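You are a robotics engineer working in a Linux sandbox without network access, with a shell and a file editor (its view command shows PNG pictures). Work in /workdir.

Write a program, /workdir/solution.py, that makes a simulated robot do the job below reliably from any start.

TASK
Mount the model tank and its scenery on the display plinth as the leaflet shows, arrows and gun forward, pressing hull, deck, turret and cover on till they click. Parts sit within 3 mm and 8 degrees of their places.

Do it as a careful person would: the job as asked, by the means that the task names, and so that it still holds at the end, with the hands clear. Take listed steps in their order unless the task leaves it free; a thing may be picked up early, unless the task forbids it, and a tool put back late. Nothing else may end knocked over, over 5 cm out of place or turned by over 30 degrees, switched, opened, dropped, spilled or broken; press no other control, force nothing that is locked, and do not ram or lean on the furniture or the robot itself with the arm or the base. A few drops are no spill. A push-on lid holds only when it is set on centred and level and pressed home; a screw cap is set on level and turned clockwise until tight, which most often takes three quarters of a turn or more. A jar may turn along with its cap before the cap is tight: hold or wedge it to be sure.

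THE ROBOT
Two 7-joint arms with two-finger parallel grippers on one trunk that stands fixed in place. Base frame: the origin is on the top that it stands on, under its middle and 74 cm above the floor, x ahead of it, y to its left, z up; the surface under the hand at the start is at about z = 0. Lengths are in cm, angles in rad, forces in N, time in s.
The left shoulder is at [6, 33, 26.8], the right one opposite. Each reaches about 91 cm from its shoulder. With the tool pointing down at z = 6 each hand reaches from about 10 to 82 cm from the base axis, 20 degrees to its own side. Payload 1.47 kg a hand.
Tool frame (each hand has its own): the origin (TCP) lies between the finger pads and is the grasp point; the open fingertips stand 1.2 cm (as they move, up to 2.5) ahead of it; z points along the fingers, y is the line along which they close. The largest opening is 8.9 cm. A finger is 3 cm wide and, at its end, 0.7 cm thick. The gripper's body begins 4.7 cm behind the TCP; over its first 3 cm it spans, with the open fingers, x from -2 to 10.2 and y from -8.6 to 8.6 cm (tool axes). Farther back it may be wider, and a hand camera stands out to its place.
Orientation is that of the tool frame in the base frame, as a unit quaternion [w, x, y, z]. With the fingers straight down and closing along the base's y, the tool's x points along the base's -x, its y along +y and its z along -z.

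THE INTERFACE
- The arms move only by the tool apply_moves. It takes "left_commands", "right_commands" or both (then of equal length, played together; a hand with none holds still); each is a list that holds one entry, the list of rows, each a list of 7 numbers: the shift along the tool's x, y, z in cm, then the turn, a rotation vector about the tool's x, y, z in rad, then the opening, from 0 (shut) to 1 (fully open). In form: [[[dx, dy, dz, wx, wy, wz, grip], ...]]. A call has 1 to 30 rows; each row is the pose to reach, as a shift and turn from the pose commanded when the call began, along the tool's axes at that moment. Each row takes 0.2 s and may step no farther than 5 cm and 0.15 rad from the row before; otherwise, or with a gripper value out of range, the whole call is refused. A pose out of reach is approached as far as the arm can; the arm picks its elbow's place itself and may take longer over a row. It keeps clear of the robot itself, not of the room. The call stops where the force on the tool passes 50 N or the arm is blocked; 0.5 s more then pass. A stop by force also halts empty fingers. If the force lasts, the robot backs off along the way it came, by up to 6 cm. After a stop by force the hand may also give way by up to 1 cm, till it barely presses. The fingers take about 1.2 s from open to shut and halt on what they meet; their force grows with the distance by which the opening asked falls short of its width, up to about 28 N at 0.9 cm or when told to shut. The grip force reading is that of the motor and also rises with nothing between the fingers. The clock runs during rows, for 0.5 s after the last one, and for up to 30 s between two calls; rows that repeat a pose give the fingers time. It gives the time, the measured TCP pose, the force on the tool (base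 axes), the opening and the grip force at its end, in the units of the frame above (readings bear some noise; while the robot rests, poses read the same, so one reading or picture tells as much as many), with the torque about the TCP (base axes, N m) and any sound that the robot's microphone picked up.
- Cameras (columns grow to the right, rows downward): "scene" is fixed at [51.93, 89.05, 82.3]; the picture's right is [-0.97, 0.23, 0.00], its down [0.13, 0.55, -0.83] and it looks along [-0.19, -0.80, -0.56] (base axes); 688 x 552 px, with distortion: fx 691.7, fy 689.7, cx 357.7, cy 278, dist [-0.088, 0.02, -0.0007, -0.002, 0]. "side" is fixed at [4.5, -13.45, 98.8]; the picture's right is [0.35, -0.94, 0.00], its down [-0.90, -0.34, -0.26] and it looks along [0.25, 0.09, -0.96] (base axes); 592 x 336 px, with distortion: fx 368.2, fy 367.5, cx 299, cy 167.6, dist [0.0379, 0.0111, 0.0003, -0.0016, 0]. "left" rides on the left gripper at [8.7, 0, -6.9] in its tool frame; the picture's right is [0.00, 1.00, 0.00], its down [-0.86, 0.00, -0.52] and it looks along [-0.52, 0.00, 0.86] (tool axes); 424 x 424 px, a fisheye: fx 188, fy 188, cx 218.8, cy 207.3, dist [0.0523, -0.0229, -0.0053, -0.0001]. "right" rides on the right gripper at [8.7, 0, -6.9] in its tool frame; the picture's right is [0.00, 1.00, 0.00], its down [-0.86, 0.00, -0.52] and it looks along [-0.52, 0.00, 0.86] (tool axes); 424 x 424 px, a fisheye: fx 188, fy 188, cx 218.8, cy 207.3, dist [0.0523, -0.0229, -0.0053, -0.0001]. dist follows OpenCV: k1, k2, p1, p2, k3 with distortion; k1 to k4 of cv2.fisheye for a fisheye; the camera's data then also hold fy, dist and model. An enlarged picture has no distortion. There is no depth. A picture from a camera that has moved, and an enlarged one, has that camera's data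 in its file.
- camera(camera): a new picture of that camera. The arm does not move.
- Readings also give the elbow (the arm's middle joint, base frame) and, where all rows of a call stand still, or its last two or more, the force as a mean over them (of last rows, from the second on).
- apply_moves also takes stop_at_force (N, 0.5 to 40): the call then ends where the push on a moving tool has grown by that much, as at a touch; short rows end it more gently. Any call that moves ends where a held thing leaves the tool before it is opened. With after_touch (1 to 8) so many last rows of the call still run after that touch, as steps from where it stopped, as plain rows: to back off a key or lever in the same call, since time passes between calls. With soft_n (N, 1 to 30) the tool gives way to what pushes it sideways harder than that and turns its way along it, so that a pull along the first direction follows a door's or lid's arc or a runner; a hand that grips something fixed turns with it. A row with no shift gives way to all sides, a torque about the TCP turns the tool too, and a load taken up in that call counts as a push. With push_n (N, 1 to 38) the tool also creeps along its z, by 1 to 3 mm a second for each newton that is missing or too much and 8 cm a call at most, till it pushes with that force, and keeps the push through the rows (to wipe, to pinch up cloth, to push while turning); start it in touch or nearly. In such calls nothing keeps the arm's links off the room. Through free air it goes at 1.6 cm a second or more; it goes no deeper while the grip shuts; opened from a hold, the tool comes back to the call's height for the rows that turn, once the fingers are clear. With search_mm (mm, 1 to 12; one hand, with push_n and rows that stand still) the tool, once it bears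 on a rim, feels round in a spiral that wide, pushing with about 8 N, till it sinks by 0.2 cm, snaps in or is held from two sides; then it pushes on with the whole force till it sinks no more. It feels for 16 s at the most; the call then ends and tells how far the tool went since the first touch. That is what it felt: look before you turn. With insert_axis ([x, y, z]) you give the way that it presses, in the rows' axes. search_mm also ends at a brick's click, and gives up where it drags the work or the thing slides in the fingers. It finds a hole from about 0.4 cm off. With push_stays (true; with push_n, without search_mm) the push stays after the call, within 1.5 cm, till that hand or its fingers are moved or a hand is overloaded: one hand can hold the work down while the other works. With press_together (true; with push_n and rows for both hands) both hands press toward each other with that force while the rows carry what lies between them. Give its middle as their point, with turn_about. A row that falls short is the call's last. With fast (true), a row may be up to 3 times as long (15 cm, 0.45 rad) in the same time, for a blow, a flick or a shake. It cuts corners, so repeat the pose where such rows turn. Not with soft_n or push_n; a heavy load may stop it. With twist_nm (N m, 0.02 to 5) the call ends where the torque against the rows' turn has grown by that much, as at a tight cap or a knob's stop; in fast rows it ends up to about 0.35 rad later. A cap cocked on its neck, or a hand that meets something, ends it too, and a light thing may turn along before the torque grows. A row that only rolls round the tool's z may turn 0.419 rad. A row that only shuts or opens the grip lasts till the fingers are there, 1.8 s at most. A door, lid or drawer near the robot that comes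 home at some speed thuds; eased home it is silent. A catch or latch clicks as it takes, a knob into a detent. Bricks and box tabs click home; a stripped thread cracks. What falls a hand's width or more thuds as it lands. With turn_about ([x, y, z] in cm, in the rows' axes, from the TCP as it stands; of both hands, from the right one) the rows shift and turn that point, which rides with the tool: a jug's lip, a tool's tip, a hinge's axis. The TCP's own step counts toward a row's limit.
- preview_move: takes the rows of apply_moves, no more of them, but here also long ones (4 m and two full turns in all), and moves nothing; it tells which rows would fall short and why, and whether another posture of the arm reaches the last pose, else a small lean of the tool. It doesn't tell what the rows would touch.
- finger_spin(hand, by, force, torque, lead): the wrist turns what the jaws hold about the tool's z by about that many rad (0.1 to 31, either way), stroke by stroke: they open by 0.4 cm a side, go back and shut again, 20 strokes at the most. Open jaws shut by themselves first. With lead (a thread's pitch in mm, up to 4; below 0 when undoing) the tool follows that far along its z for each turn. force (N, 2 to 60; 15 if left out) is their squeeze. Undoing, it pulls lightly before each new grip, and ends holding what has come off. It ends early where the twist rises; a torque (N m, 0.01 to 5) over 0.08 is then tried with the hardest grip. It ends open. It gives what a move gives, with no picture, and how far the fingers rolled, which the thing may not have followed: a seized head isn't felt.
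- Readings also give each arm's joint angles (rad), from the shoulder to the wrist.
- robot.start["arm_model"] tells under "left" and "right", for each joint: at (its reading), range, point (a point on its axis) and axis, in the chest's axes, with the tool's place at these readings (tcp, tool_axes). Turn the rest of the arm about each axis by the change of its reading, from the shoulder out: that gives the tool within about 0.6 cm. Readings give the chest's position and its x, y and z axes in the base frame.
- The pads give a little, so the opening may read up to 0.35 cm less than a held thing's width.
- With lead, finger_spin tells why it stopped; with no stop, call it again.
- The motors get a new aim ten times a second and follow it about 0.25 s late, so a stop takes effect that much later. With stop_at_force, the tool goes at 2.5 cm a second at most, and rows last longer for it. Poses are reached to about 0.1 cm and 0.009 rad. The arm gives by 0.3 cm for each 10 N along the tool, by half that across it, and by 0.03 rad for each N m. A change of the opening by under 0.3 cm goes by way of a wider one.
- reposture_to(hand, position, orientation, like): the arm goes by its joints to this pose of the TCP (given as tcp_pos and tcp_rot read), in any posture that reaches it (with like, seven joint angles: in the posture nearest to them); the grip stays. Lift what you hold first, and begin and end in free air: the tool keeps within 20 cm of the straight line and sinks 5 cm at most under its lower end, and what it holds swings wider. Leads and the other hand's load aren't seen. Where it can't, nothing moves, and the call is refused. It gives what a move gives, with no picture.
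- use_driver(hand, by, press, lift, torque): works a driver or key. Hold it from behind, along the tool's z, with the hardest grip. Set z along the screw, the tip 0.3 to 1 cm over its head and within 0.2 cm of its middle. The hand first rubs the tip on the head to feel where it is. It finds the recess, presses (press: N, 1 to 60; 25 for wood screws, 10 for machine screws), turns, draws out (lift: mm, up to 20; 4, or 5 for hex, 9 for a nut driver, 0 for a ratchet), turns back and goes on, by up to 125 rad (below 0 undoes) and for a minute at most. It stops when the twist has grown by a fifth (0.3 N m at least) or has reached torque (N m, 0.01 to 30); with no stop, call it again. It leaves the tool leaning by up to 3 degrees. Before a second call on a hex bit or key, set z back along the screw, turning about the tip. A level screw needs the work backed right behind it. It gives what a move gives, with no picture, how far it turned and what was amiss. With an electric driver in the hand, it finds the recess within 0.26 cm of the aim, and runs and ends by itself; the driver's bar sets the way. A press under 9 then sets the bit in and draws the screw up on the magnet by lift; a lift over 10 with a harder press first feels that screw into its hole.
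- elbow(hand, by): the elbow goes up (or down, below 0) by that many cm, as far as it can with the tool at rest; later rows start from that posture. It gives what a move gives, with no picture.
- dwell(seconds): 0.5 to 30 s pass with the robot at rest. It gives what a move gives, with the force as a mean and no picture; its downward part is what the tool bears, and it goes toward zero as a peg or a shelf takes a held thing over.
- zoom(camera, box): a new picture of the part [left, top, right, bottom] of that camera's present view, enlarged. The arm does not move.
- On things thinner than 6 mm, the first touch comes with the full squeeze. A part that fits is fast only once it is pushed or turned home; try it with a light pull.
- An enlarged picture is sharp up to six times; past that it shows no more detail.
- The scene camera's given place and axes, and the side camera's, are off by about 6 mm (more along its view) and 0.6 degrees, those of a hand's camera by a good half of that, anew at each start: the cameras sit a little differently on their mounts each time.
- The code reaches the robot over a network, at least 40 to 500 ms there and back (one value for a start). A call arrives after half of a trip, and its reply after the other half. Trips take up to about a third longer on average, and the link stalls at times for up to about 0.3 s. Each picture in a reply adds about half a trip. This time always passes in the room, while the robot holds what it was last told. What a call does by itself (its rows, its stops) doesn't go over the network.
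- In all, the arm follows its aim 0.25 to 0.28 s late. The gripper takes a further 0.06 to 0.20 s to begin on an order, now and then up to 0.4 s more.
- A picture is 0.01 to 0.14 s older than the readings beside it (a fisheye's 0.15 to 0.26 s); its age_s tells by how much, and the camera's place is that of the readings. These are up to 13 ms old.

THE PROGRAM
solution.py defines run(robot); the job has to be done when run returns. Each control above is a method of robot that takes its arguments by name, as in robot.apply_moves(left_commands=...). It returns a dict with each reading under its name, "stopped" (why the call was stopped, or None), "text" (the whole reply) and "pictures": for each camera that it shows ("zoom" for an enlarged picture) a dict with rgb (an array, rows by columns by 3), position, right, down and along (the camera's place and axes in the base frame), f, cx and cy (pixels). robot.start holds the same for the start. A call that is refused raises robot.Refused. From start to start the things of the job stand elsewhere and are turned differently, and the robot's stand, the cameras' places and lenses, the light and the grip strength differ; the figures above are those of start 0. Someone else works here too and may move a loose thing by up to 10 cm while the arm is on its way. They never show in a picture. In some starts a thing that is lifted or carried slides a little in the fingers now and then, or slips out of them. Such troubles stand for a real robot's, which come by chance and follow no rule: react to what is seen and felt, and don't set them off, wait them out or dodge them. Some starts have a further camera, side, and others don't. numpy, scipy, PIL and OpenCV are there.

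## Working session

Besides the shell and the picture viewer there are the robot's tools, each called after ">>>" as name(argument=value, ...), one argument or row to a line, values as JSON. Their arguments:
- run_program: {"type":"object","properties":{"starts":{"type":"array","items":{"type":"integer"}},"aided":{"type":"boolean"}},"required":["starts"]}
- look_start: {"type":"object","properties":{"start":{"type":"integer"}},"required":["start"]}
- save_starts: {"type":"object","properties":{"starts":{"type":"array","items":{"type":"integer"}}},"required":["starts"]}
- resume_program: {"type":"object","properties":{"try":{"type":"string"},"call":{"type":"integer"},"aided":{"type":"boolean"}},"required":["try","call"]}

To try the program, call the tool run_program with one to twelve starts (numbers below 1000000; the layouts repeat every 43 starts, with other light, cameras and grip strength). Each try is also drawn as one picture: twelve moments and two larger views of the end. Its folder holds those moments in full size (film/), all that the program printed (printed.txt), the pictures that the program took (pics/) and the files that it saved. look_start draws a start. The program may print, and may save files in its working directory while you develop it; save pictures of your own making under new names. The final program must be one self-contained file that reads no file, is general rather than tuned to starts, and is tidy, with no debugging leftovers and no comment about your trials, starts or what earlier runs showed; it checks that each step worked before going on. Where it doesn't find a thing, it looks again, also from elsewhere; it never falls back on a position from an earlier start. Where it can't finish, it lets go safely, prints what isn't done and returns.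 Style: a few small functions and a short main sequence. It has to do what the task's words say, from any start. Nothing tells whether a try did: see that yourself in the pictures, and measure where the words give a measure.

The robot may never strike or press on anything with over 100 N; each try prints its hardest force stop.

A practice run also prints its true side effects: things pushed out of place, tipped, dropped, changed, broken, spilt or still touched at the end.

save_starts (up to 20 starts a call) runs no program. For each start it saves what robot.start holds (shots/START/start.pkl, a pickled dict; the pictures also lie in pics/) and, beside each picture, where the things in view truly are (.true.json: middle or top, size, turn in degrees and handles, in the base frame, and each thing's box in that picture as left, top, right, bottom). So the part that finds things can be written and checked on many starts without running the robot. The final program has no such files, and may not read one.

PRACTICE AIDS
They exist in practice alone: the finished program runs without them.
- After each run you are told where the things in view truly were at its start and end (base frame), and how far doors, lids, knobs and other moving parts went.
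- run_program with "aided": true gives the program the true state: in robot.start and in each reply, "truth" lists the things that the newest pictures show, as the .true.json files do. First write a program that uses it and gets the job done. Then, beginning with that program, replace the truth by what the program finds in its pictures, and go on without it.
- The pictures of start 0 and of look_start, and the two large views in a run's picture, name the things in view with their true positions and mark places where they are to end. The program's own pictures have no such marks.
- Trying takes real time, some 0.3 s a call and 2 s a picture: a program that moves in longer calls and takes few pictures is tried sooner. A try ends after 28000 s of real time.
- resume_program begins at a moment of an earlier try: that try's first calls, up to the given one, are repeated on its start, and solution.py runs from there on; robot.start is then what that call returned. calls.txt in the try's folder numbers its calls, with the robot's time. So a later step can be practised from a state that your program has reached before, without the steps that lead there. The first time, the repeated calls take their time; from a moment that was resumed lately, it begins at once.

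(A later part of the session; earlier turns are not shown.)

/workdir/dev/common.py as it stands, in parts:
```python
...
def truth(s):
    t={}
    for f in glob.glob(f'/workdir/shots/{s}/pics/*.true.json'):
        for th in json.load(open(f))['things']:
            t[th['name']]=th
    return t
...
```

View /workdir/dev/t.png

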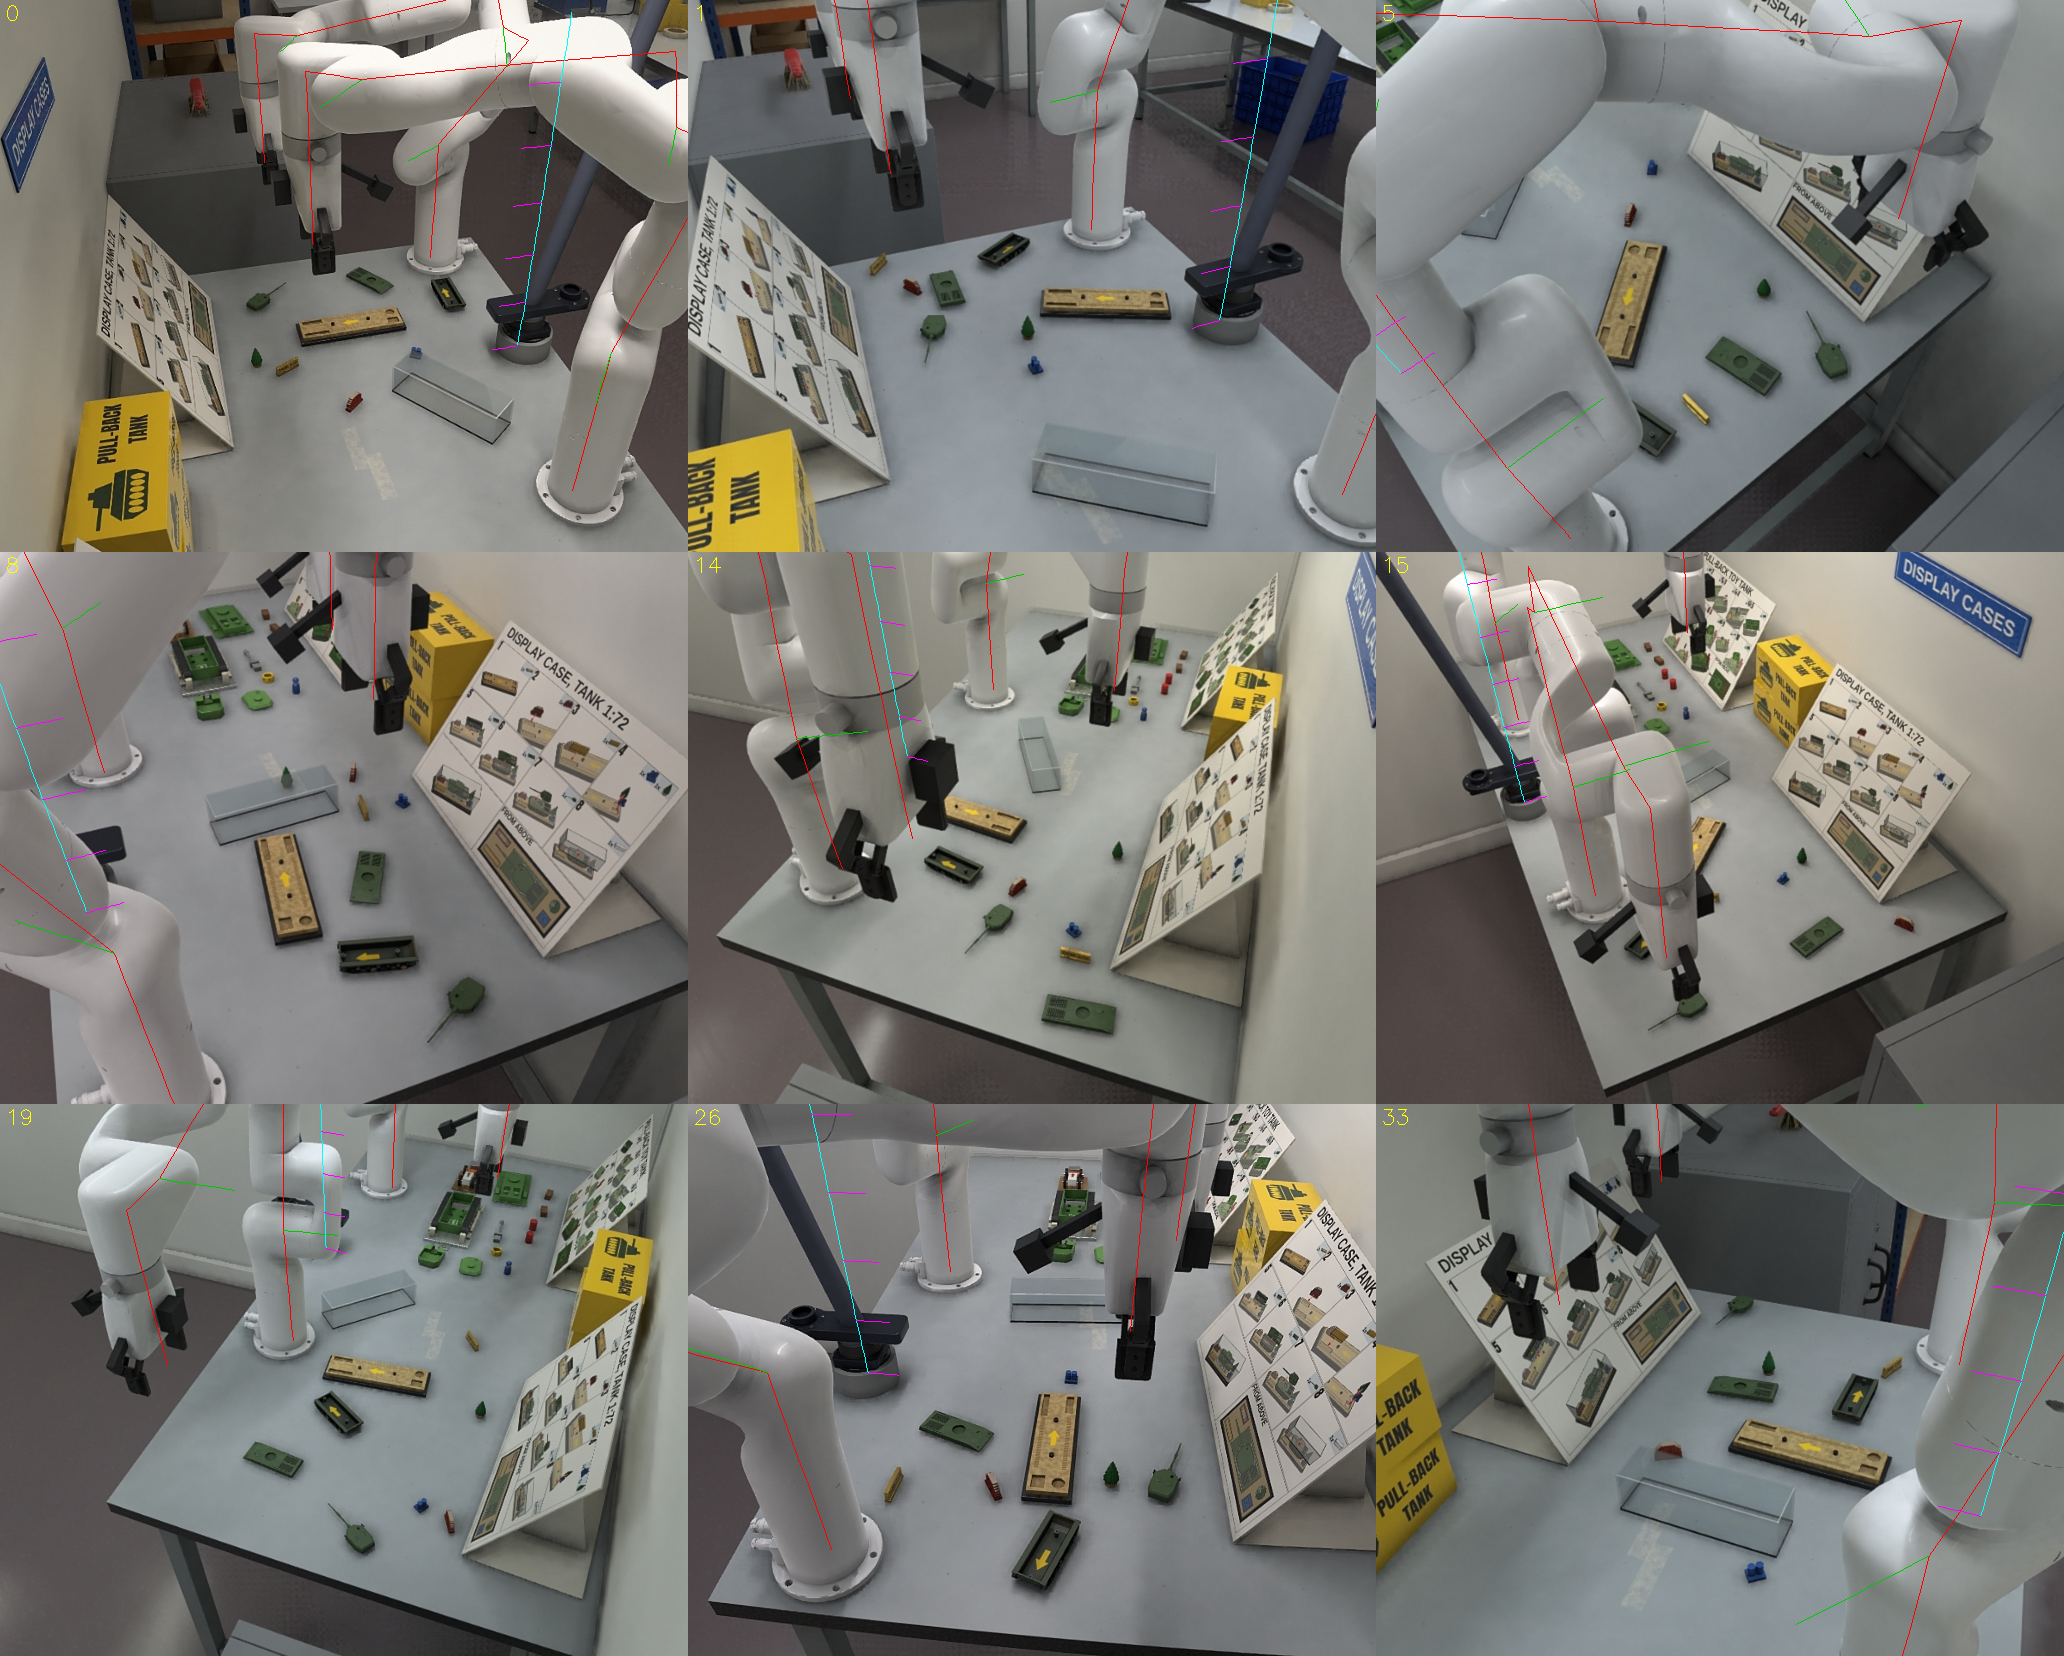

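```bash
cd /workdir; ls; ls dev runs; wc -l dev/*.py; cat dev/motion.py; cat dev/common.py
```

```text
dev
pics
runs
shots
solution.py
start0
dev:
a.txt
b.txt
ba.py
ba1.py
ba2.py
ba3.py
cal.pkl
common.py
lay1.png
lay2.png
m.png
m_deck.png
m_drums.png
m_hull.png
m_plate.png
m_tree.png
m_turret.png
m_wall.png
motion.py
o1.py
o2.py
par0.pkl
par8.pkl
s2.py
sk.py
survey.py
t.png
t2.png
tile.py

runs:
002_start1
005_start0
006_start0
007_start8
008_start8
   95 dev/ba.py
   30 dev/ba1.py
   40 dev/ba2.py
   23 dev/ba3.py
    9 dev/common.py
   66 dev/motion.py
    6 dev/o1.py
    9 dev/o2.py
   14 dev/s2.py
   17 dev/sk.py
   29 dev/survey.py
   14 dev/tile.py
  352 total
import numpy as np, cv2, pickle, time
from scipy.spatial.transform import Rotation as Rot
def rot(q): return Rot.from_quat([q[1],q[2],q[3],q[0]])
def quat(R): x,y,z,w=R.as_quat(); return [float(w),float(x),float(y),float(z)]
def down(yaw): return Rot.from_euler('z',yaw)*rot([0,0,1,0])
def fk(m,q):
    R=np.eye(3); t=np.array([0,0,26.8]); P=[];A=[]
    for p,a,d in zip(m['point'],m['axis'],np.array(q)-m['at']):
        P.append(R@p+t); A.append(R@a)
        r=cv2.Rodrigues(np.array(a,float)*d)[0]
        t=t+R@(p-r@p); R=R@r
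    return R@m['tcp']+t, R@np.array(m['tool_axes']).T, np.array(P), np.array(A)
def ik(m,p,R,q,w=np.ones(7)):
    q=np.array(q,float); lo,hi=np.array(m['range']).T
    for i in range(100):
        t,r,P,A=fk(m,q)
        e=np.r_[(p-t)/30,cv2.Rodrigues(R.as_matrix()@r.T)[0].ravel()]
        if np.linalg.norm(e)<1e-4: return q
        J=np.vstack([np.cross(A,t-P).T/30,A.T])*w
        d=w*(J.T@np.linalg.solve(J@J.T+1e-4*np.eye(6),e))
        q=q+d/max(1,np.abs(d).max()/0.4)
        q[6]=(q[6]+np.pi)%(2*np.pi)-np.pi
        q[:6]=np.clip(q[:6],lo[:6]+.03,hi[:6]-.03)
    return None
def project(pic,X):
    d=(np.atleast_2d(X)-pic['position'])@np.array([pic['right'],pic['down'],pic['along']]).T
    x=d[:,:2]/d[:,2:]
    if pic.get('model')=='fisheye':
        r=np.hypot(d[:,0],d[:,1])+1e-9; th=np.arctan2(r,d[:,2]); k=pic['dist']
        x=d[:,:2]*(th*(1+k[0]*th**2+k[1]*th**4+k[2]*th**6+k[3]*th**8)/r)[:,None]
    elif pic.get('model')=='radial':
        r2=(x**2).sum(1,keepdims=True); k=pic['dist']; x=x*(1+k[0]*r2+k[1]*r2**2)
    return x*[pic['f'],pic.get('fy',pic['f'])]+[pic['cx'],pic['cy']]
class Arm:
    def __init__(s,robot,side):
        s.r=robot; s.side=side; s.g=1.0; s.m=robot.start['arm_model'][side]; s.take(robot.start)
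        s.pic=pic=robot.start['pictures'][side]
        s.mp=s.R.inv().apply(pic['position']-s.p); s.ma=s.R.inv().apply([pic['right'],pic['down'],pic['along']])
    def take(s,o):
        s.last=o; s.p=np.array(o[s.side+'_tcp_pos']); s.R=rot(o[s.side+'_tcp_rot']); s.q=np.array(o[s.side+'_joint angles']); return o
    def rows(s,p,R,step=4.5,hold=0):
        p=s.p if p is None else np.array(p,float); R=s.R if R is None else R
        d=s.R.inv().apply(p-s.p); w=(s.R.inv()*R).as_rotvec()
        n=int(max(1,np.ceil(np.linalg.norm(d)/step),np.ceil(np.linalg.norm(w)/0.14)))
        return {s.side+'_commands':[[[float(x) for x in [*(d*min(1,i/n)),*(w*min(1,i/n)),s.g]] for i in range(1,n+1+hold)]]}
    def go(s,p=None,R=None,g=None,step=4.5,hold=0,**kw):
        if g is not None: s.g=g
        return s.take(s.r.apply_moves(**s.rows(p,R,step,hold),**kw))
    def jump(s,p,R):
        sg=1 if s.side=='right' else -1
        az=np.arctan2(p[1]+33*sg,p[0]-6)
        q=ik(s.m,np.array(p,float),R,[sg*az,-.3,0,2,0,1.2,0],np.array([1,1,.1,1,.1,1,3]))
        print('ik',None if q is None else q.round(2))
        kw={} if q is None else dict(like=[float(x) for x in np.clip(q,-3.0,3.13)])
        o=s.take(s.r.reposture_to(hand=s.side,position=[float(x) for x in p],orientation=quat(R),**kw))
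        print('got',s.q,o['time_s'],s.p-p,o['stopped']); return o
    def view(s):
        a=s.R.apply(s.ma)
        return dict(s.pic,position=s.p+s.R.apply(s.mp),right=a[0],down=a[1],along=a[2])
    def zoom(s,pts,pad=4):
        uv=project(s.view(),pts); c=(uv.min(0)+uv.max(0))/2; h=(uv.max(0)-uv.min(0)).max()/2+pad
        o=s.r.zoom(camera=s.side,box=[int(x) for x in np.clip([*(c-h),*(c+h)],0,423)])
        return dict(o['pictures']['zoom'],tcp=s.p,quat=quat(s.R),q=s.q,hand=s.side,truth=o.get('truth'),width=s.last[s.side+'_width'])
def corners(th):
    R=Rot.from_euler('z',th['yaw'],degrees=True)
    return R.apply(np.array([[i,j,k] for i in(-.5,.5) for j in (-.5,.5) for k in (-.5,.5)])*th['size'])+th['centre']
import json, pickle, glob, numpy as np
def truth(s):
    t={}
    for f in glob.glob(f'/workdir/shots/{s}/pics/*.true.json'):
        for th in json.load(open(f))['things']:
            t[th['name']]=th
    return t
def start(s):
    return pickle.load(open(f'/workdir/shots/{s}/start.pkl','rb'))
```

```bash
cd /workdir; cat dev/ba.py; cat dev/ba3.py; cat dev/tile.py
```

```text
import sys; sys.path.insert(0,'/workdir/dev')
from motion import *
from scipy.ndimage import map_coordinates, gaussian_filter1d
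from scipy.optimize import least_squares
def box(x0,x1,y0,y1,z0,z1): return np.array([[x,y,z] for x in(x0,x1) for y in (y0,y1) for z in (z0,z1)],float)
def cbox(l,w,z0,z1,x=0,y=0): return box(x-l/2,x+l/2,y-w/2,y+w/2,z0,z1)
def ring(x,y,r,z,n=24): a=np.arange(n)*2*np.pi/n; return np.c_[x+r*np.cos(a),y+r*np.sin(a),np.full(n,z)]
def cyl(x,y,r,z0,z1,r1=None): return np.r_[ring(x,y,r,z0),ring(x,y,r if r1 is None else r1,z1)]
def feats(rgb):
    l=np.log(cv2.GaussianBlur(rgb.astype(np.float32),(0,0),0.7)+8)
    return np.dstack([l.mean(2),l[...,0]-l[...,1],(l[...,0]+l[...,1])/2-l[...,2]])
MOUNT=np.array([[0,1,0],[-.8557,0,-.5175],[-.5175,0,.8557]])
def corrected(pic,c):
    A=np.array([pic['right'],pic['down'],pic['along']])
    B=cv2.Rodrigues(np.array(c[3:6],float))[0].T@A
    return dict(pic,position=pic['position']+np.array(c[:3])@MOUNT.T@A,right=B[0],down=B[1],along=B[2],f=pic['f']*(1+(c[6] if len(c)>6 else 0)))
def samples(pic,pieces,occ=(),gap=4):
    H,W=pic['rgb'].shape[:2]
    uv=[project(pic,p).astype(np.float32) for p in list(pieces)+list(occ)]
    hull=[cv2.convexHull(u,returnPoints=False).ravel() for u in uv]
    out=[]; base=0
    for k,p in enumerate(pieces):
        h=hull[k]
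        for i,j in zip(h,np.roll(h,-1)):
            d=uv[k][j]-uv[k][i]; L=np.hypot(*d)
            if L<1: continue
            n=np.array([d[1],-d[0]])/L; m=int(min(400,max(1,L/gap)))
            for t in (np.arange(m)+.5)/m:
                q=uv[k][i]+t*d
                if not(6<q[0]<W-6 and 6<q[1]<H-6): continue
                qq=q+1.5*n
                if any(cv2.pointPolygonTest(uv[o][hull[o]],(float(qq[0]),float(qq[1])),False)>0 for o in range(len(uv)) if o!=k): continue
                out.append((base+i,base+j,t,*q,*n))
        base+=len(p)
    return np.array(out).reshape(-1,7)
def measure(F,S,rng):
    s=np.arange(-rng-3,rng+3.1,.5)
    P=S[:,None,3:5]+s[None,:,None]*S[:,None,5:7]
    if F.ndim==2:
        v=map_coordinates(F,[P[...,1],P[...,0]],order=1,mode='nearest'); g=-gaussian_filter1d(v,2,axis=1,order=1)
    else:
        g=np.sqrt(sum(gaussian_filter1d(map_coordinates(F[...,c],[P[...,1],P[...,0]],order=1,mode='nearest'),2,axis=1,order=1)**2 for c in range(F.shape[2])))
    k=np.clip((g*np.exp(-.5*(s/rng)**2)*(np.abs(s)<=rng)).argmax(1),1,len(s)-2); r=np.arange(len(k))
    a,b,c=g[r,k-1],g[r,k],g[r,k+1]
    off=s[k]+.5*np.clip(.5*(a-c)/np.minimum(a-2*b+c,-1e-9),-1,1)
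    return S[:,3:5]+off[:,None]*S[:,5:7],(b>a)&(b>c)&(b>0.25*np.median(b))
def solve(par,free,build,rngs=(12,8,5,3,3),prior={},show=None,cols=4,verbose=True):
    """build(par)-> list of (pic, F, pieces, occluders)"""
    for rng in rngs:
        obs=[]
        for pic,F,pieces,occ in build(par):
            S=samples(pic,pieces,occ)
            if len(S): T,ok=measure(F,S,rng); obs.append((S[ok],T[ok]))
            else: obs.append((S,np.zeros((0,2))))
        def res(x,split=False):
            p=dict(par,**dict(zip(free,x))); r=[]
            for (pic,F,pieces,occ),(S,T) in zip(build(p),obs):
                V=np.vstack(pieces); X=V[S[:,0].astype(int)]*(1-S[:,2:3])+V[S[:,1].astype(int)]*S[:,2:3]
                r.append(((project(pic,X)-T)*S[:,5:7]).sum(1) if len(S) else np.zeros(0))
            if split: return r
            return np.concatenate(r+[[ (p[k]-m)/s for k,(m,s) in prior.items()],(x-x0)*3])
        x0=np.array([par[k] for k in free],float)
        o=least_squares(res,x0,loss='cauchy',f_scale=max(.7,rng/4),max_nfev=15,x_scale='jac')
        par=dict(par,**dict(zip(free,o.x)))
    r=res(o.x,True)
    if verbose:
        print('median |res| px',np.median(np.abs(np.concatenate(r))).round(3),[round(float(np.median(np.abs(x))),2) for x in r if len(x)])
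        print({k:round(float(par[k]),4) for k in free})
    if show:
        ims={}
        for (pic,F,pieces,occ),(S,T) in zip(build(par),obs):
            im=ims.setdefault(id(pic['rgb']),cv2.resize(np.clip(pic['rgb'][...,::-1]*1.3,0,255).astype(np.uint8),None,fx=2,fy=2))
            for q in samples(pic,pieces,occ)[:,3:5]: cv2.circle(im,(int(q[0]*2+1),int(q[1]*2+1)),1,(255,0,255),-1)
        ims=list(ims.values())
        while len(ims)%cols: ims.append(ims[0]*0)
        im=np.vstack([np.hstack(ims[i:i+cols]) for i in range(0,len(ims),cols)])
        sc=min(1,1900/im.shape[1]); cv2.imwrite(show,cv2.resize(im,None,fx=sc,fy=sc,interpolation=cv2.INTER_AREA))
    return par
def place(pieces,x,y,yaw,z=0,rx=0,ry=0):
    R=Rot.from_euler('z',yaw).as_matrix()@Rot.from_rotvec([rx,ry,0]).as_matrix()
    return [p@R.T+[x,y,z] for p in pieces]
CAM=['c0','c1','c2','c3','c4','c5']
def ortho(pic,pose,o,u,v,w,h,s=150,gain=1.4,grid=True):
    """picture on the plane o + a*u + b*v in the part's frame; a in w=(a0,a1), b in h"""
    a,b=np.meshgrid(np.arange(w[0],w[1],1/s),np.arange(h[1],h[0],-1/s))
    X=np.array(o)+a.reshape(-1,1)*np.array(u)+b.reshape(-1,1)*np.array(v)
    uv=project(pic,place([X],*pose)[0]).reshape(*a.shape,2).astype(np.float32)
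    im=np.clip(cv2.remap(pic['rgb'][...,::-1].astype(np.float32),uv,None,cv2.INTER_CUBIC)*gain,0,255).astype(np.uint8)
    if grid:
        for t in np.arange(np.ceil(w[0]*2)/2,w[1],.5):
            for r in np.arange(np.ceil(h[0]*2)/2,h[1],.5):
                cv2.drawMarker(im,(int(round((t-w[0])*s)),int(round((h[1]-r)*s))),(255,255,0),cv2.MARKER_CROSS,7 if t%1==0 and r%1==0 else 3)
            if t%1==0: cv2.putText(im,'%g'%t,(int((t-w[0])*s)-6,12),0,.45,(0,255,255))
        for r in np.arange(np.ceil(h[0]),h[1]): cv2.putText(im,'%g'%r,(2,int((h[1]-r)*s)+4),0,.45,(0,255,255))
    return im
from ba import *
import sys
K=float(sys.argv[1])
raw0=pickle.load(open('/workdir/runs/006_start0/close0.pkl','rb'))
def lin(p,w): return np.log(K+cv2.GaussianBlur(p['rgb'].astype(np.float32),(0,0),.7))@np.array(w,np.float32)
def mir(v): v=np.array(v,float); return np.r_[v,v*[1,-1,1]]
M={'display plinth':(lambda p:[cbox(19.3,5.3,p['pz']-.8,p['pz'])],(.5,.5,-1)),
'miniature brick wall':(lambda p:[cbox(p['wL'],p['wW'],0,p['wh0']),cbox(p['l1'],p['wt'],.4,p['h1']),cbox(p['l1']-p['dl'],p['wt'],.4,p['h1']+p['dh']),cbox(p['l1']-2*p['dl'],p['wt'],.4,p['h1']+2*p['dh']),cbox(p['l1']-3*p['dl'],p['wt'],.4,p['h1']+3*p['dh'])],(1,-.7,-.7)),
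'name plate':(lambda p:[cbox(p['nL'],p['nW'],0,.4),cbox(p['nl'],p['nt'],.4,p['nh'])],(.5,.5,-1.2)),
'miniature oil drums':(lambda p:[cbox(p['dL'],p['dW'],0,.4),cyl(p['a'],0,p['r'],.4,p['dh1']),cyl(-p['a'],0,p['r'],.4,p['dh1'])],(-1,-.3,1))}
par=dict(pz=1.85,wL=3.6,wW=1,wh0=.4,l1=3.5,wt=.75,h1=1.6,dl=.47,dh=.23,nL=4.6,nW=.8,nl=4.6,nt=.5,nh=1.9,dL=2,dW=1.6,a=.46,r=.44,dh1=1.8,**{k:0 for k in CAM})
shape=[k for k in par if k not in CAM]
pics=[p for p in raw0 if p['name'] in M]; poses=[]
for p in pics:
    p['F']=lin(p,M[p['name']][1]); n=p['name'][-4:]; th=p['th']
    if n+'x' not in par: par.update({n+'x':th['centre'][0]-.05,n+'y':th['centre'][1],n+'a':np.radians(th['yaw'])}); poses+=[n+'x',n+'y',n+'a']
def build(p):
    P={n:place(m[0](p),p[n[-4:]+'x'],p[n[-4:]+'y'],p[n[-4:]+'a']) for n,m in M.items()}
    return [(corrected(pic,[p[k] for k in CAM]),pic['F'],P[pic['name']],()) for pic in pics]
PR={k:(0,.003) for k in CAM[3:]}
par=solve(par,poses+CAM,build,(20,14,8),prior=PR)
par=solve(par,poses+CAM+shape,build,(6,4,3),prior=PR,show='m.png',cols=7)
pickle.dump(par,open('par0.pkl','wb'))
import sys,cv2,numpy as np
# usage: tile.py out cols scale rot180 files...
out,cols,sc,r=sys.argv[1],int(sys.argv[2]),float(sys.argv[3]),int(sys.argv[4])
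ims=[]
for f in sys.argv[5:]:
    im=cv2.imread(f)
    if r: im=im[::-1,::-1].copy()
    im=cv2.resize(im,None,fx=sc,fy=sc,interpolation=cv2.INTER_CUBIC if sc>1 else cv2.INTER_AREA)
    cv2.putText(im,'/'.join(f.split('/')[-3:]).replace('pics/','')[-30:],(3,12),0,0.42,(0,255,255),1)
    ims.append(im)
h=max(i.shape[0] for i in ims); w=max(i.shape[1] for i in ims)
ims=[cv2.copyMakeBorder(i,0,h-i.shape[0],0,w-i.shape[1],0) for i in ims]
while len(ims)%cols: ims.append(np.zeros_like(ims[0]))
cv2.imwrite(out,np.vstack([np.hstack(ims[i:i+cols]) for i in range(0,len(ims),cols)]))
```

View /workdir/start0/pics/000_scene.png

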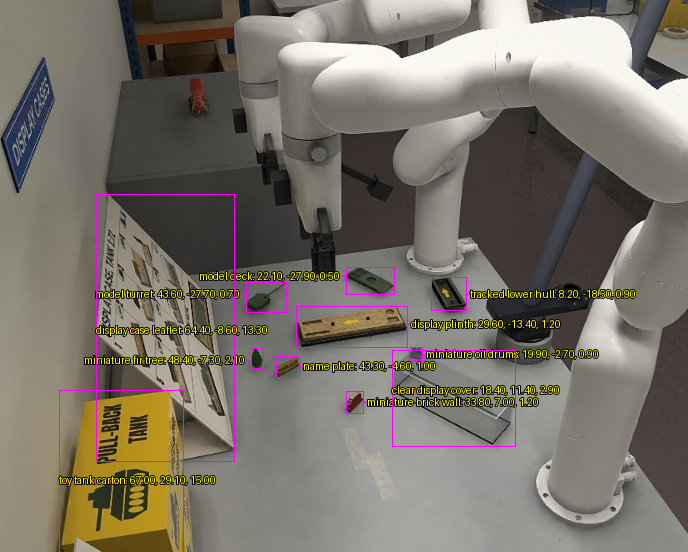

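```bash
cd /workdir; ls runs/008_start8/pics | grep png | tr '\n' ' '; echo; ls runs/007_start8/pics | grep png | tr '\n' ' '; echo;  ls runs/006_start0/pics | grep png | tr '\n' ' '; echo; ls runs/005_start0/pics | grep png | tr '\n' ' '; python3 dev/tile.py dev/t.png 8 0.55 1 runs/008_start8/pics/*zoom.png; tail -n 60 solution.py
```

```text
000_left.png 000_right.png 000_scene.png 000_side.png 014_right.png 019_right.png 025_right.png 036_right.png 038_zoom.png 040_zoom.png 043_zoom.png 056_right.png 059_zoom.png 061_zoom.png 063_zoom.png 077_right.png 079_zoom.png 082_zoom.png 084_zoom.png 
000_left.png 000_right.png 000_scene.png 000_side.png 006_zoom.png 009_zoom.png 013_zoom.png 016_zoom.png 021_zoom.png 023_zoom.png 028_zoom.png 030_zoom.png 035_zoom.png 037_zoom.png 042_zoom.png 044_zoom.png 049_zoom.png 051_zoom.png 056_zoom.png 058_zoom.png 063_zoom.png 065_zoom.png 070_zoom.png 072_zoom.png 077_zoom.png 079_zoom.png 084_zoom.png 086_zoom.png 091_zoom.png 093_zoom.png 098_zoom.png 100_zoom.png 105_zoom.png 107_zoom.png 112_zoom.png 114_zoom.png 119_zoom.png 121_zoom.png 126_zoom.png 128_zoom.png 132_zoom.png 135_zoom.png 139_zoom.png 141_zoom.png 146_zoom.png 148_zoom.png 152_zoom.png 155_zoom.png 159_zoom.png 161_zoom.png 166_zoom.png 168_zoom.png 172_zoom.png 175_zoom.png 179_zoom.png 181_zoom.png 186_zoom.png 188_zoom.png 192_zoom.png 195_zoom.png 
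000_left.png 000_right.png 000_scene.png 000_side.png 014_zoom.png 019_zoom.png 024_zoom.png 029_zoom.png 034_zoom.png 036_zoom.png 041_zoom.png 043_zoom.png 048_zoom.png 050_zoom.png 055_zoom.png 057_zoom.png 062_zoom.png 064_zoom.png 069_zoom.png 071_zoom.png 076_zoom.png 078_zoom.png 083_zoom.png 085_zoom.png 090_zoom.png 092_zoom.png 097_zoom.png 099_zoom.png 104_zoom.png 106_zoom.png 111_zoom.png 113_zoom.png 118_zoom.png 120_zoom.png 125_zoom.png 127_zoom.png 132_zoom.png 134_zoom.png 139_zoom.png 
000_left.png 000_right.png 000_scene.png 000_side.png 004_side.png 005_zoom.png 006_zoom.png 007_zoom.png 009_zoom.png 012_zoom.png 013_zoom.png 014_zoom.png 015_zoom.png 016_zoom.png         s.pic=pic=robot.start['pictures'][side]
        s.mp=s.R.inv().apply(pic['position']-s.p); s.ma=s.R.inv().apply([pic['right'],pic['down'],pic['along']])
    def take(s,o):
        s.last=o; s.p=np.array(o[s.side+'_tcp_pos']); s.R=rot(o[s.side+'_tcp_rot']); s.q=np.array(o[s.side+'_joint angles']); return o
    def rows(s,p,R,step=4.5,hold=0):
        p=s.p if p is None else np.array(p,float); R=s.R if R is None else R
        d=s.R.inv().apply(p-s.p); w=(s.R.inv()*R).as_rotvec()
        n=int(max(1,np.ceil(np.linalg.norm(d)/step),np.ceil(np.linalg.norm(w)/0.14)))
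        return {s.side+'_commands':[[[float(x) for x in [*(d*min(1,i/n)),*(w*min(1,i/n)),s.g]] for i in range(1,n+1+hold)]]}
    def go(s,p=None,R=None,g=None,step=4.5,hold=0,**kw):
        if g is not None: s.g=g
        return s.take(s.r.apply_moves(**s.rows(p,R,step,hold),**kw))
    def jump(s,p,R):
        sg=1 if s.side=='right' else -1
        az=np.arctan2(p[1]+33*sg,p[0]-6)
        q=ik(s.m,np.array(p,float),R,[sg*az,-.3,0,2,0,1.2,0],np.array([1,1,.1,1,.1,1,3]))
        print('ik',None if q is None else q.round(2))
        kw={} if q is None else dict(like=[float(x) for x in np.clip(q,-3.0,3.13)])
        o=s.take(s.r.reposture_to(hand=s.side,position=[float(x) for x in p],orientation=quat(R),**kw))
        print('got',s.q,o['time_s'],s.p-p,o['stopped']); return o
    def view(s):
        a=s.R.apply(s.ma)
        return dict(s.pic,position=s.p+s.R.apply(s.mp),right=a[0],down=a[1],along=a[2])
    def zoom(s,pts,pad=4):
        uv=project(s.view(),pts); c=(uv.min(0)+uv.max(0))/2; h=(uv.max(0)-uv.min(0)).max()/2+pad
        o=s.r.zoom(camera=s.side,box=[int(x) for x in np.clip([*(c-h),*(c+h)],0,423)])
        return dict(o['pictures']['zoom'],tcp=s.p,quat=quat(s.R),q=s.q,hand=s.side,truth=o.get('truth'),width=s.last[s.side+'_width'])
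def corners(th):
    R=Rot.from_euler('z',th['yaw'],degrees=True)
    return R.apply(np.array([[i,j,k] for i in(-.5,.5) for j in (-.5,.5) for k in (-.5,.5)])*th['size'])+th['centre']
def tip(w): return -3.004+np.sqrt(30.25-(w/2-.9)**2)
def run(robot):
    L=Arm(robot,'left'); R=Arm(robot,'right')
    T={t['name']:t for t in robot.start['truth']}
    RL=Rot.from_matrix(np.array([[0,0,-1],[1,0,0],[0,-1,0]]).T)
    L.take(robot.reposture_to(hand='left',position=[38,8,25],orientation=quat(RL))); print(L.q,L.p)
    pics=[]
    for g in (.8,.6,.4,.2,.1,0):
        o=R.go(g=g); print(g,o['right_width'],o['right_finger_force'],o['time_s'])
    R.jump([30,-36,12],down(np.pi))
    for g in (0,.46,1):
        R.go([30,-36,3.2],down(np.pi),g=g,hold=6)
        o=R.go([30,-36,.8],step=.1,stop_at_force=4); print(o['text'] if g==0 else '',R.p,o['right_force'],o['right_width'],tip(o['right_width']),robot.camera(camera='right')['pictures']['right']['position'])
        R.go([30,-36,3.5])
    R.go([30,-36,12])
    for n,dx,zt,w in [('tracked lower hull',0,.6,4.1),('model deck',0,.3,4.1),('model turret',2.8,.35,3.2),('miniature fir tree',0,.6,2),('name plate',0,.7,.5),('clear display cover',0,3,5.8)]:
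        th=T[n]; yaw=np.radians(th['yaw']); c=np.array([*th['centre'][:2],0])+dx*np.array([np.cos(yaw),np.sin(yaw),0])
        if np.cos(yaw)>0: yaw+=np.pi
        R.jump(c+[0,0,14],down(yaw)); R.go(g=min(1,(w+1.6)/8.9))
        g=c+[0,0,zt+tip(w)]
        R.go(g,down(yaw),step=2,hold=1); R.go(g,down(yaw))
        o=R.go(g=0); print(n,o['right_width'],o['right_finger_force'],o['right_force'],R.p-g)
        R.go(c+[0,0,14],step=2)
        pics.append(dict(robot.camera(camera='right')['pictures']['right'],name=n))
        for y,z in ((np.pi,30),(np.pi,19),(np.pi*1.5,19)):
            R.jump([38,-8,z],down(y))
            pics.append(dict(L.zoom(R.p+np.array([[-1,0,-.3],[1,0,-.3]])*(max(th['size'][0]/2+dx,3) if y<4 else 3.5),6),name=n,rp=R.p,rq=quat(R.R)))
            print([t for t in pics[-1]['truth'] if t['name']==n],R.p)
        R.jump(c+[0,0,14],down(yaw)); R.go(g+[0,0,.05],down(yaw),step=2,hold=1); R.go(g=min(1,(w+1.6)/8.9)); R.go(c+[0,0,14])
    pickle.dump(pics,open('under8.pkl','wb'))
```

View /workdir/dev/t.png

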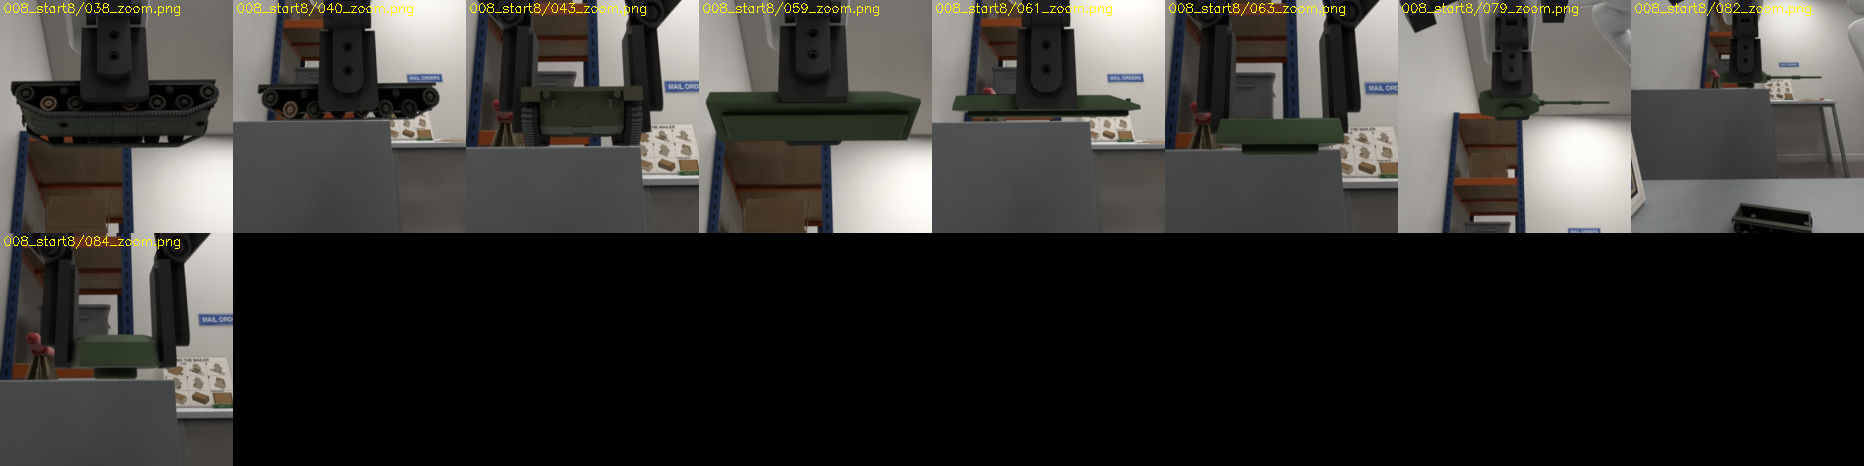

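```bash
cd /workdir; python3 dev/tile.py dev/t.png 4 1.1 0 runs/008_start8/pics/036_right.png runs/008_start8/pics/056_right.png runs/008_start8/pics/077_right.png runs/008_start8/pics/000_right.png runs/005_start0/pics/01[2-5]_zoom.png; python3 - <<'E'
import sys; sys.path.insert(0,'dev')
from common import *
import json
for k,v in truth(8).items(): print(v)
print(json.load(open('shots/8/pics/000_scene.true.json')).keys())
E
```

```text
{'name': 'display plinth', 'centre': [27.2, -6.6, 1.2], 'size': [20.4, 6.4, 2.4], 'yaw': -97.0, 'tilt': 0, 'foot_top_z': [0.0, 2.4], 'box': [38, 44, 149, 123]}
{'name': 'miniature brick wall', 'centre': [45.6, 15.1, 1.2], 'size': [3.6, 1.0, 2.3], 'yaw': -115.0, 'tilt': 0, 'foot_top_z': [0.0, 2.3], 'box': [199, 161, 219, 175]}
{'name': 'name plate', 'centre': [43.7, 5.4, 1.0], 'size': [4.6, 0.8, 1.9], 'yaw': 83.0, 'tilt': 0, 'foot_top_z': [0.0, 1.9], 'box': [142, 155, 169, 165]}
{'name': 'miniature fir tree', 'centre': [34.2, 16.3, 2.1], 'size': [2.0, 2.0, 4.2], 'yaw': -7.0, 'tilt': 0, 'foot_top_z': [0.0, 4.2], 'box': [208, 97, 221, 110]}
{'name': 'miniature oil drums', 'centre': [50.4, 4.9, 0.9], 'size': [2.0, 1.6, 1.8], 'yaw': 111.0, 'tilt': 0, 'foot_top_z': [0.0, 1.8], 'box': [153, 186, 166, 198]}
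{'name': 'tracked lower hull', 'centre': [34.4, -22.9, 0.9], 'size': [10.0, 4.1, 1.8], 'yaw': -15.0, 'tilt': 0, 'foot_top_z': [0.0, 1.8], 'box': [24, 102, 60, 162]}
{'name': 'model deck', 'centre': [38.7, -9.1, 0.5], 'size': [9.8, 4.1, 1.0], 'yaw': 61.0, 'tilt': 0, 'foot_top_z': [0.0, 1.0], 'box': [66, 116, 114, 165]}
{'name': 'model turret', 'centre': [39.6, -34.0, 0.7], 'size': [10.7, 3.5, 1.4], 'yaw': 30.0, 'tilt': 0, 'foot_top_z': [0.0, 1.5], 'box': [11, 136, 41, 182]}
{'name': 'clear display cover', 'centre': [30.0, 9.1, 2.9], 'size': [19.8, 5.8, 5.8], 'yaw': 4.0, 'tilt': 0, 'foot_top_z': [0.0, 5.8], 'box': [106, 11, 202, 151]}
{'name': 'toy tank carton', 'centre': [67.0, 29.5, 5.0], 'size': [22.0, 11.0, 10.0], 'yaw': -89.0, 'tilt': 0, 'foot_top_z': [0.0, 10.0], 'box': [225, 231, 335, 270]}
{'name': 'display case leaflet', 'centre': [64.2, -9.9, 13.3], 'size': [42.0, 19.3, 26.5], 'yaw': -91.0, 'tilt': 0, 'foot_top_z': [0.0, 26.5], 'box': [7, 209, 201, 369]}
{'name': 'commander figure', 'centre': [45.0, 46.0, 1.7], 'size': [1.6, 1.6, 3.4], 'yaw': -90.0, 'tilt': 0, 'foot_top_z': [0.0, 3.4], 'box': [350, 167, 364, 179]}
{'name': 'turret roof', 'centre': [36.5, 45.1, 0.8], 'size': [6.8, 5.2, 1.5], 'yaw': -84.0, 'tilt': 0, 'foot_top_z': [0.0, 1.5], 'box': [342, 113, 376, 150]}
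{'name': 'toy turret', 'centre': [27.0, 45.1, 1.0], 'size': [6.8, 5.2, 1.9], 'yaw': -95.0, 'tilt': 0, 'foot_top_z': [0.0, 1.9], 'box': [341, 63, 389, 110]}
dict_keys(['time_s', 'things'])
```

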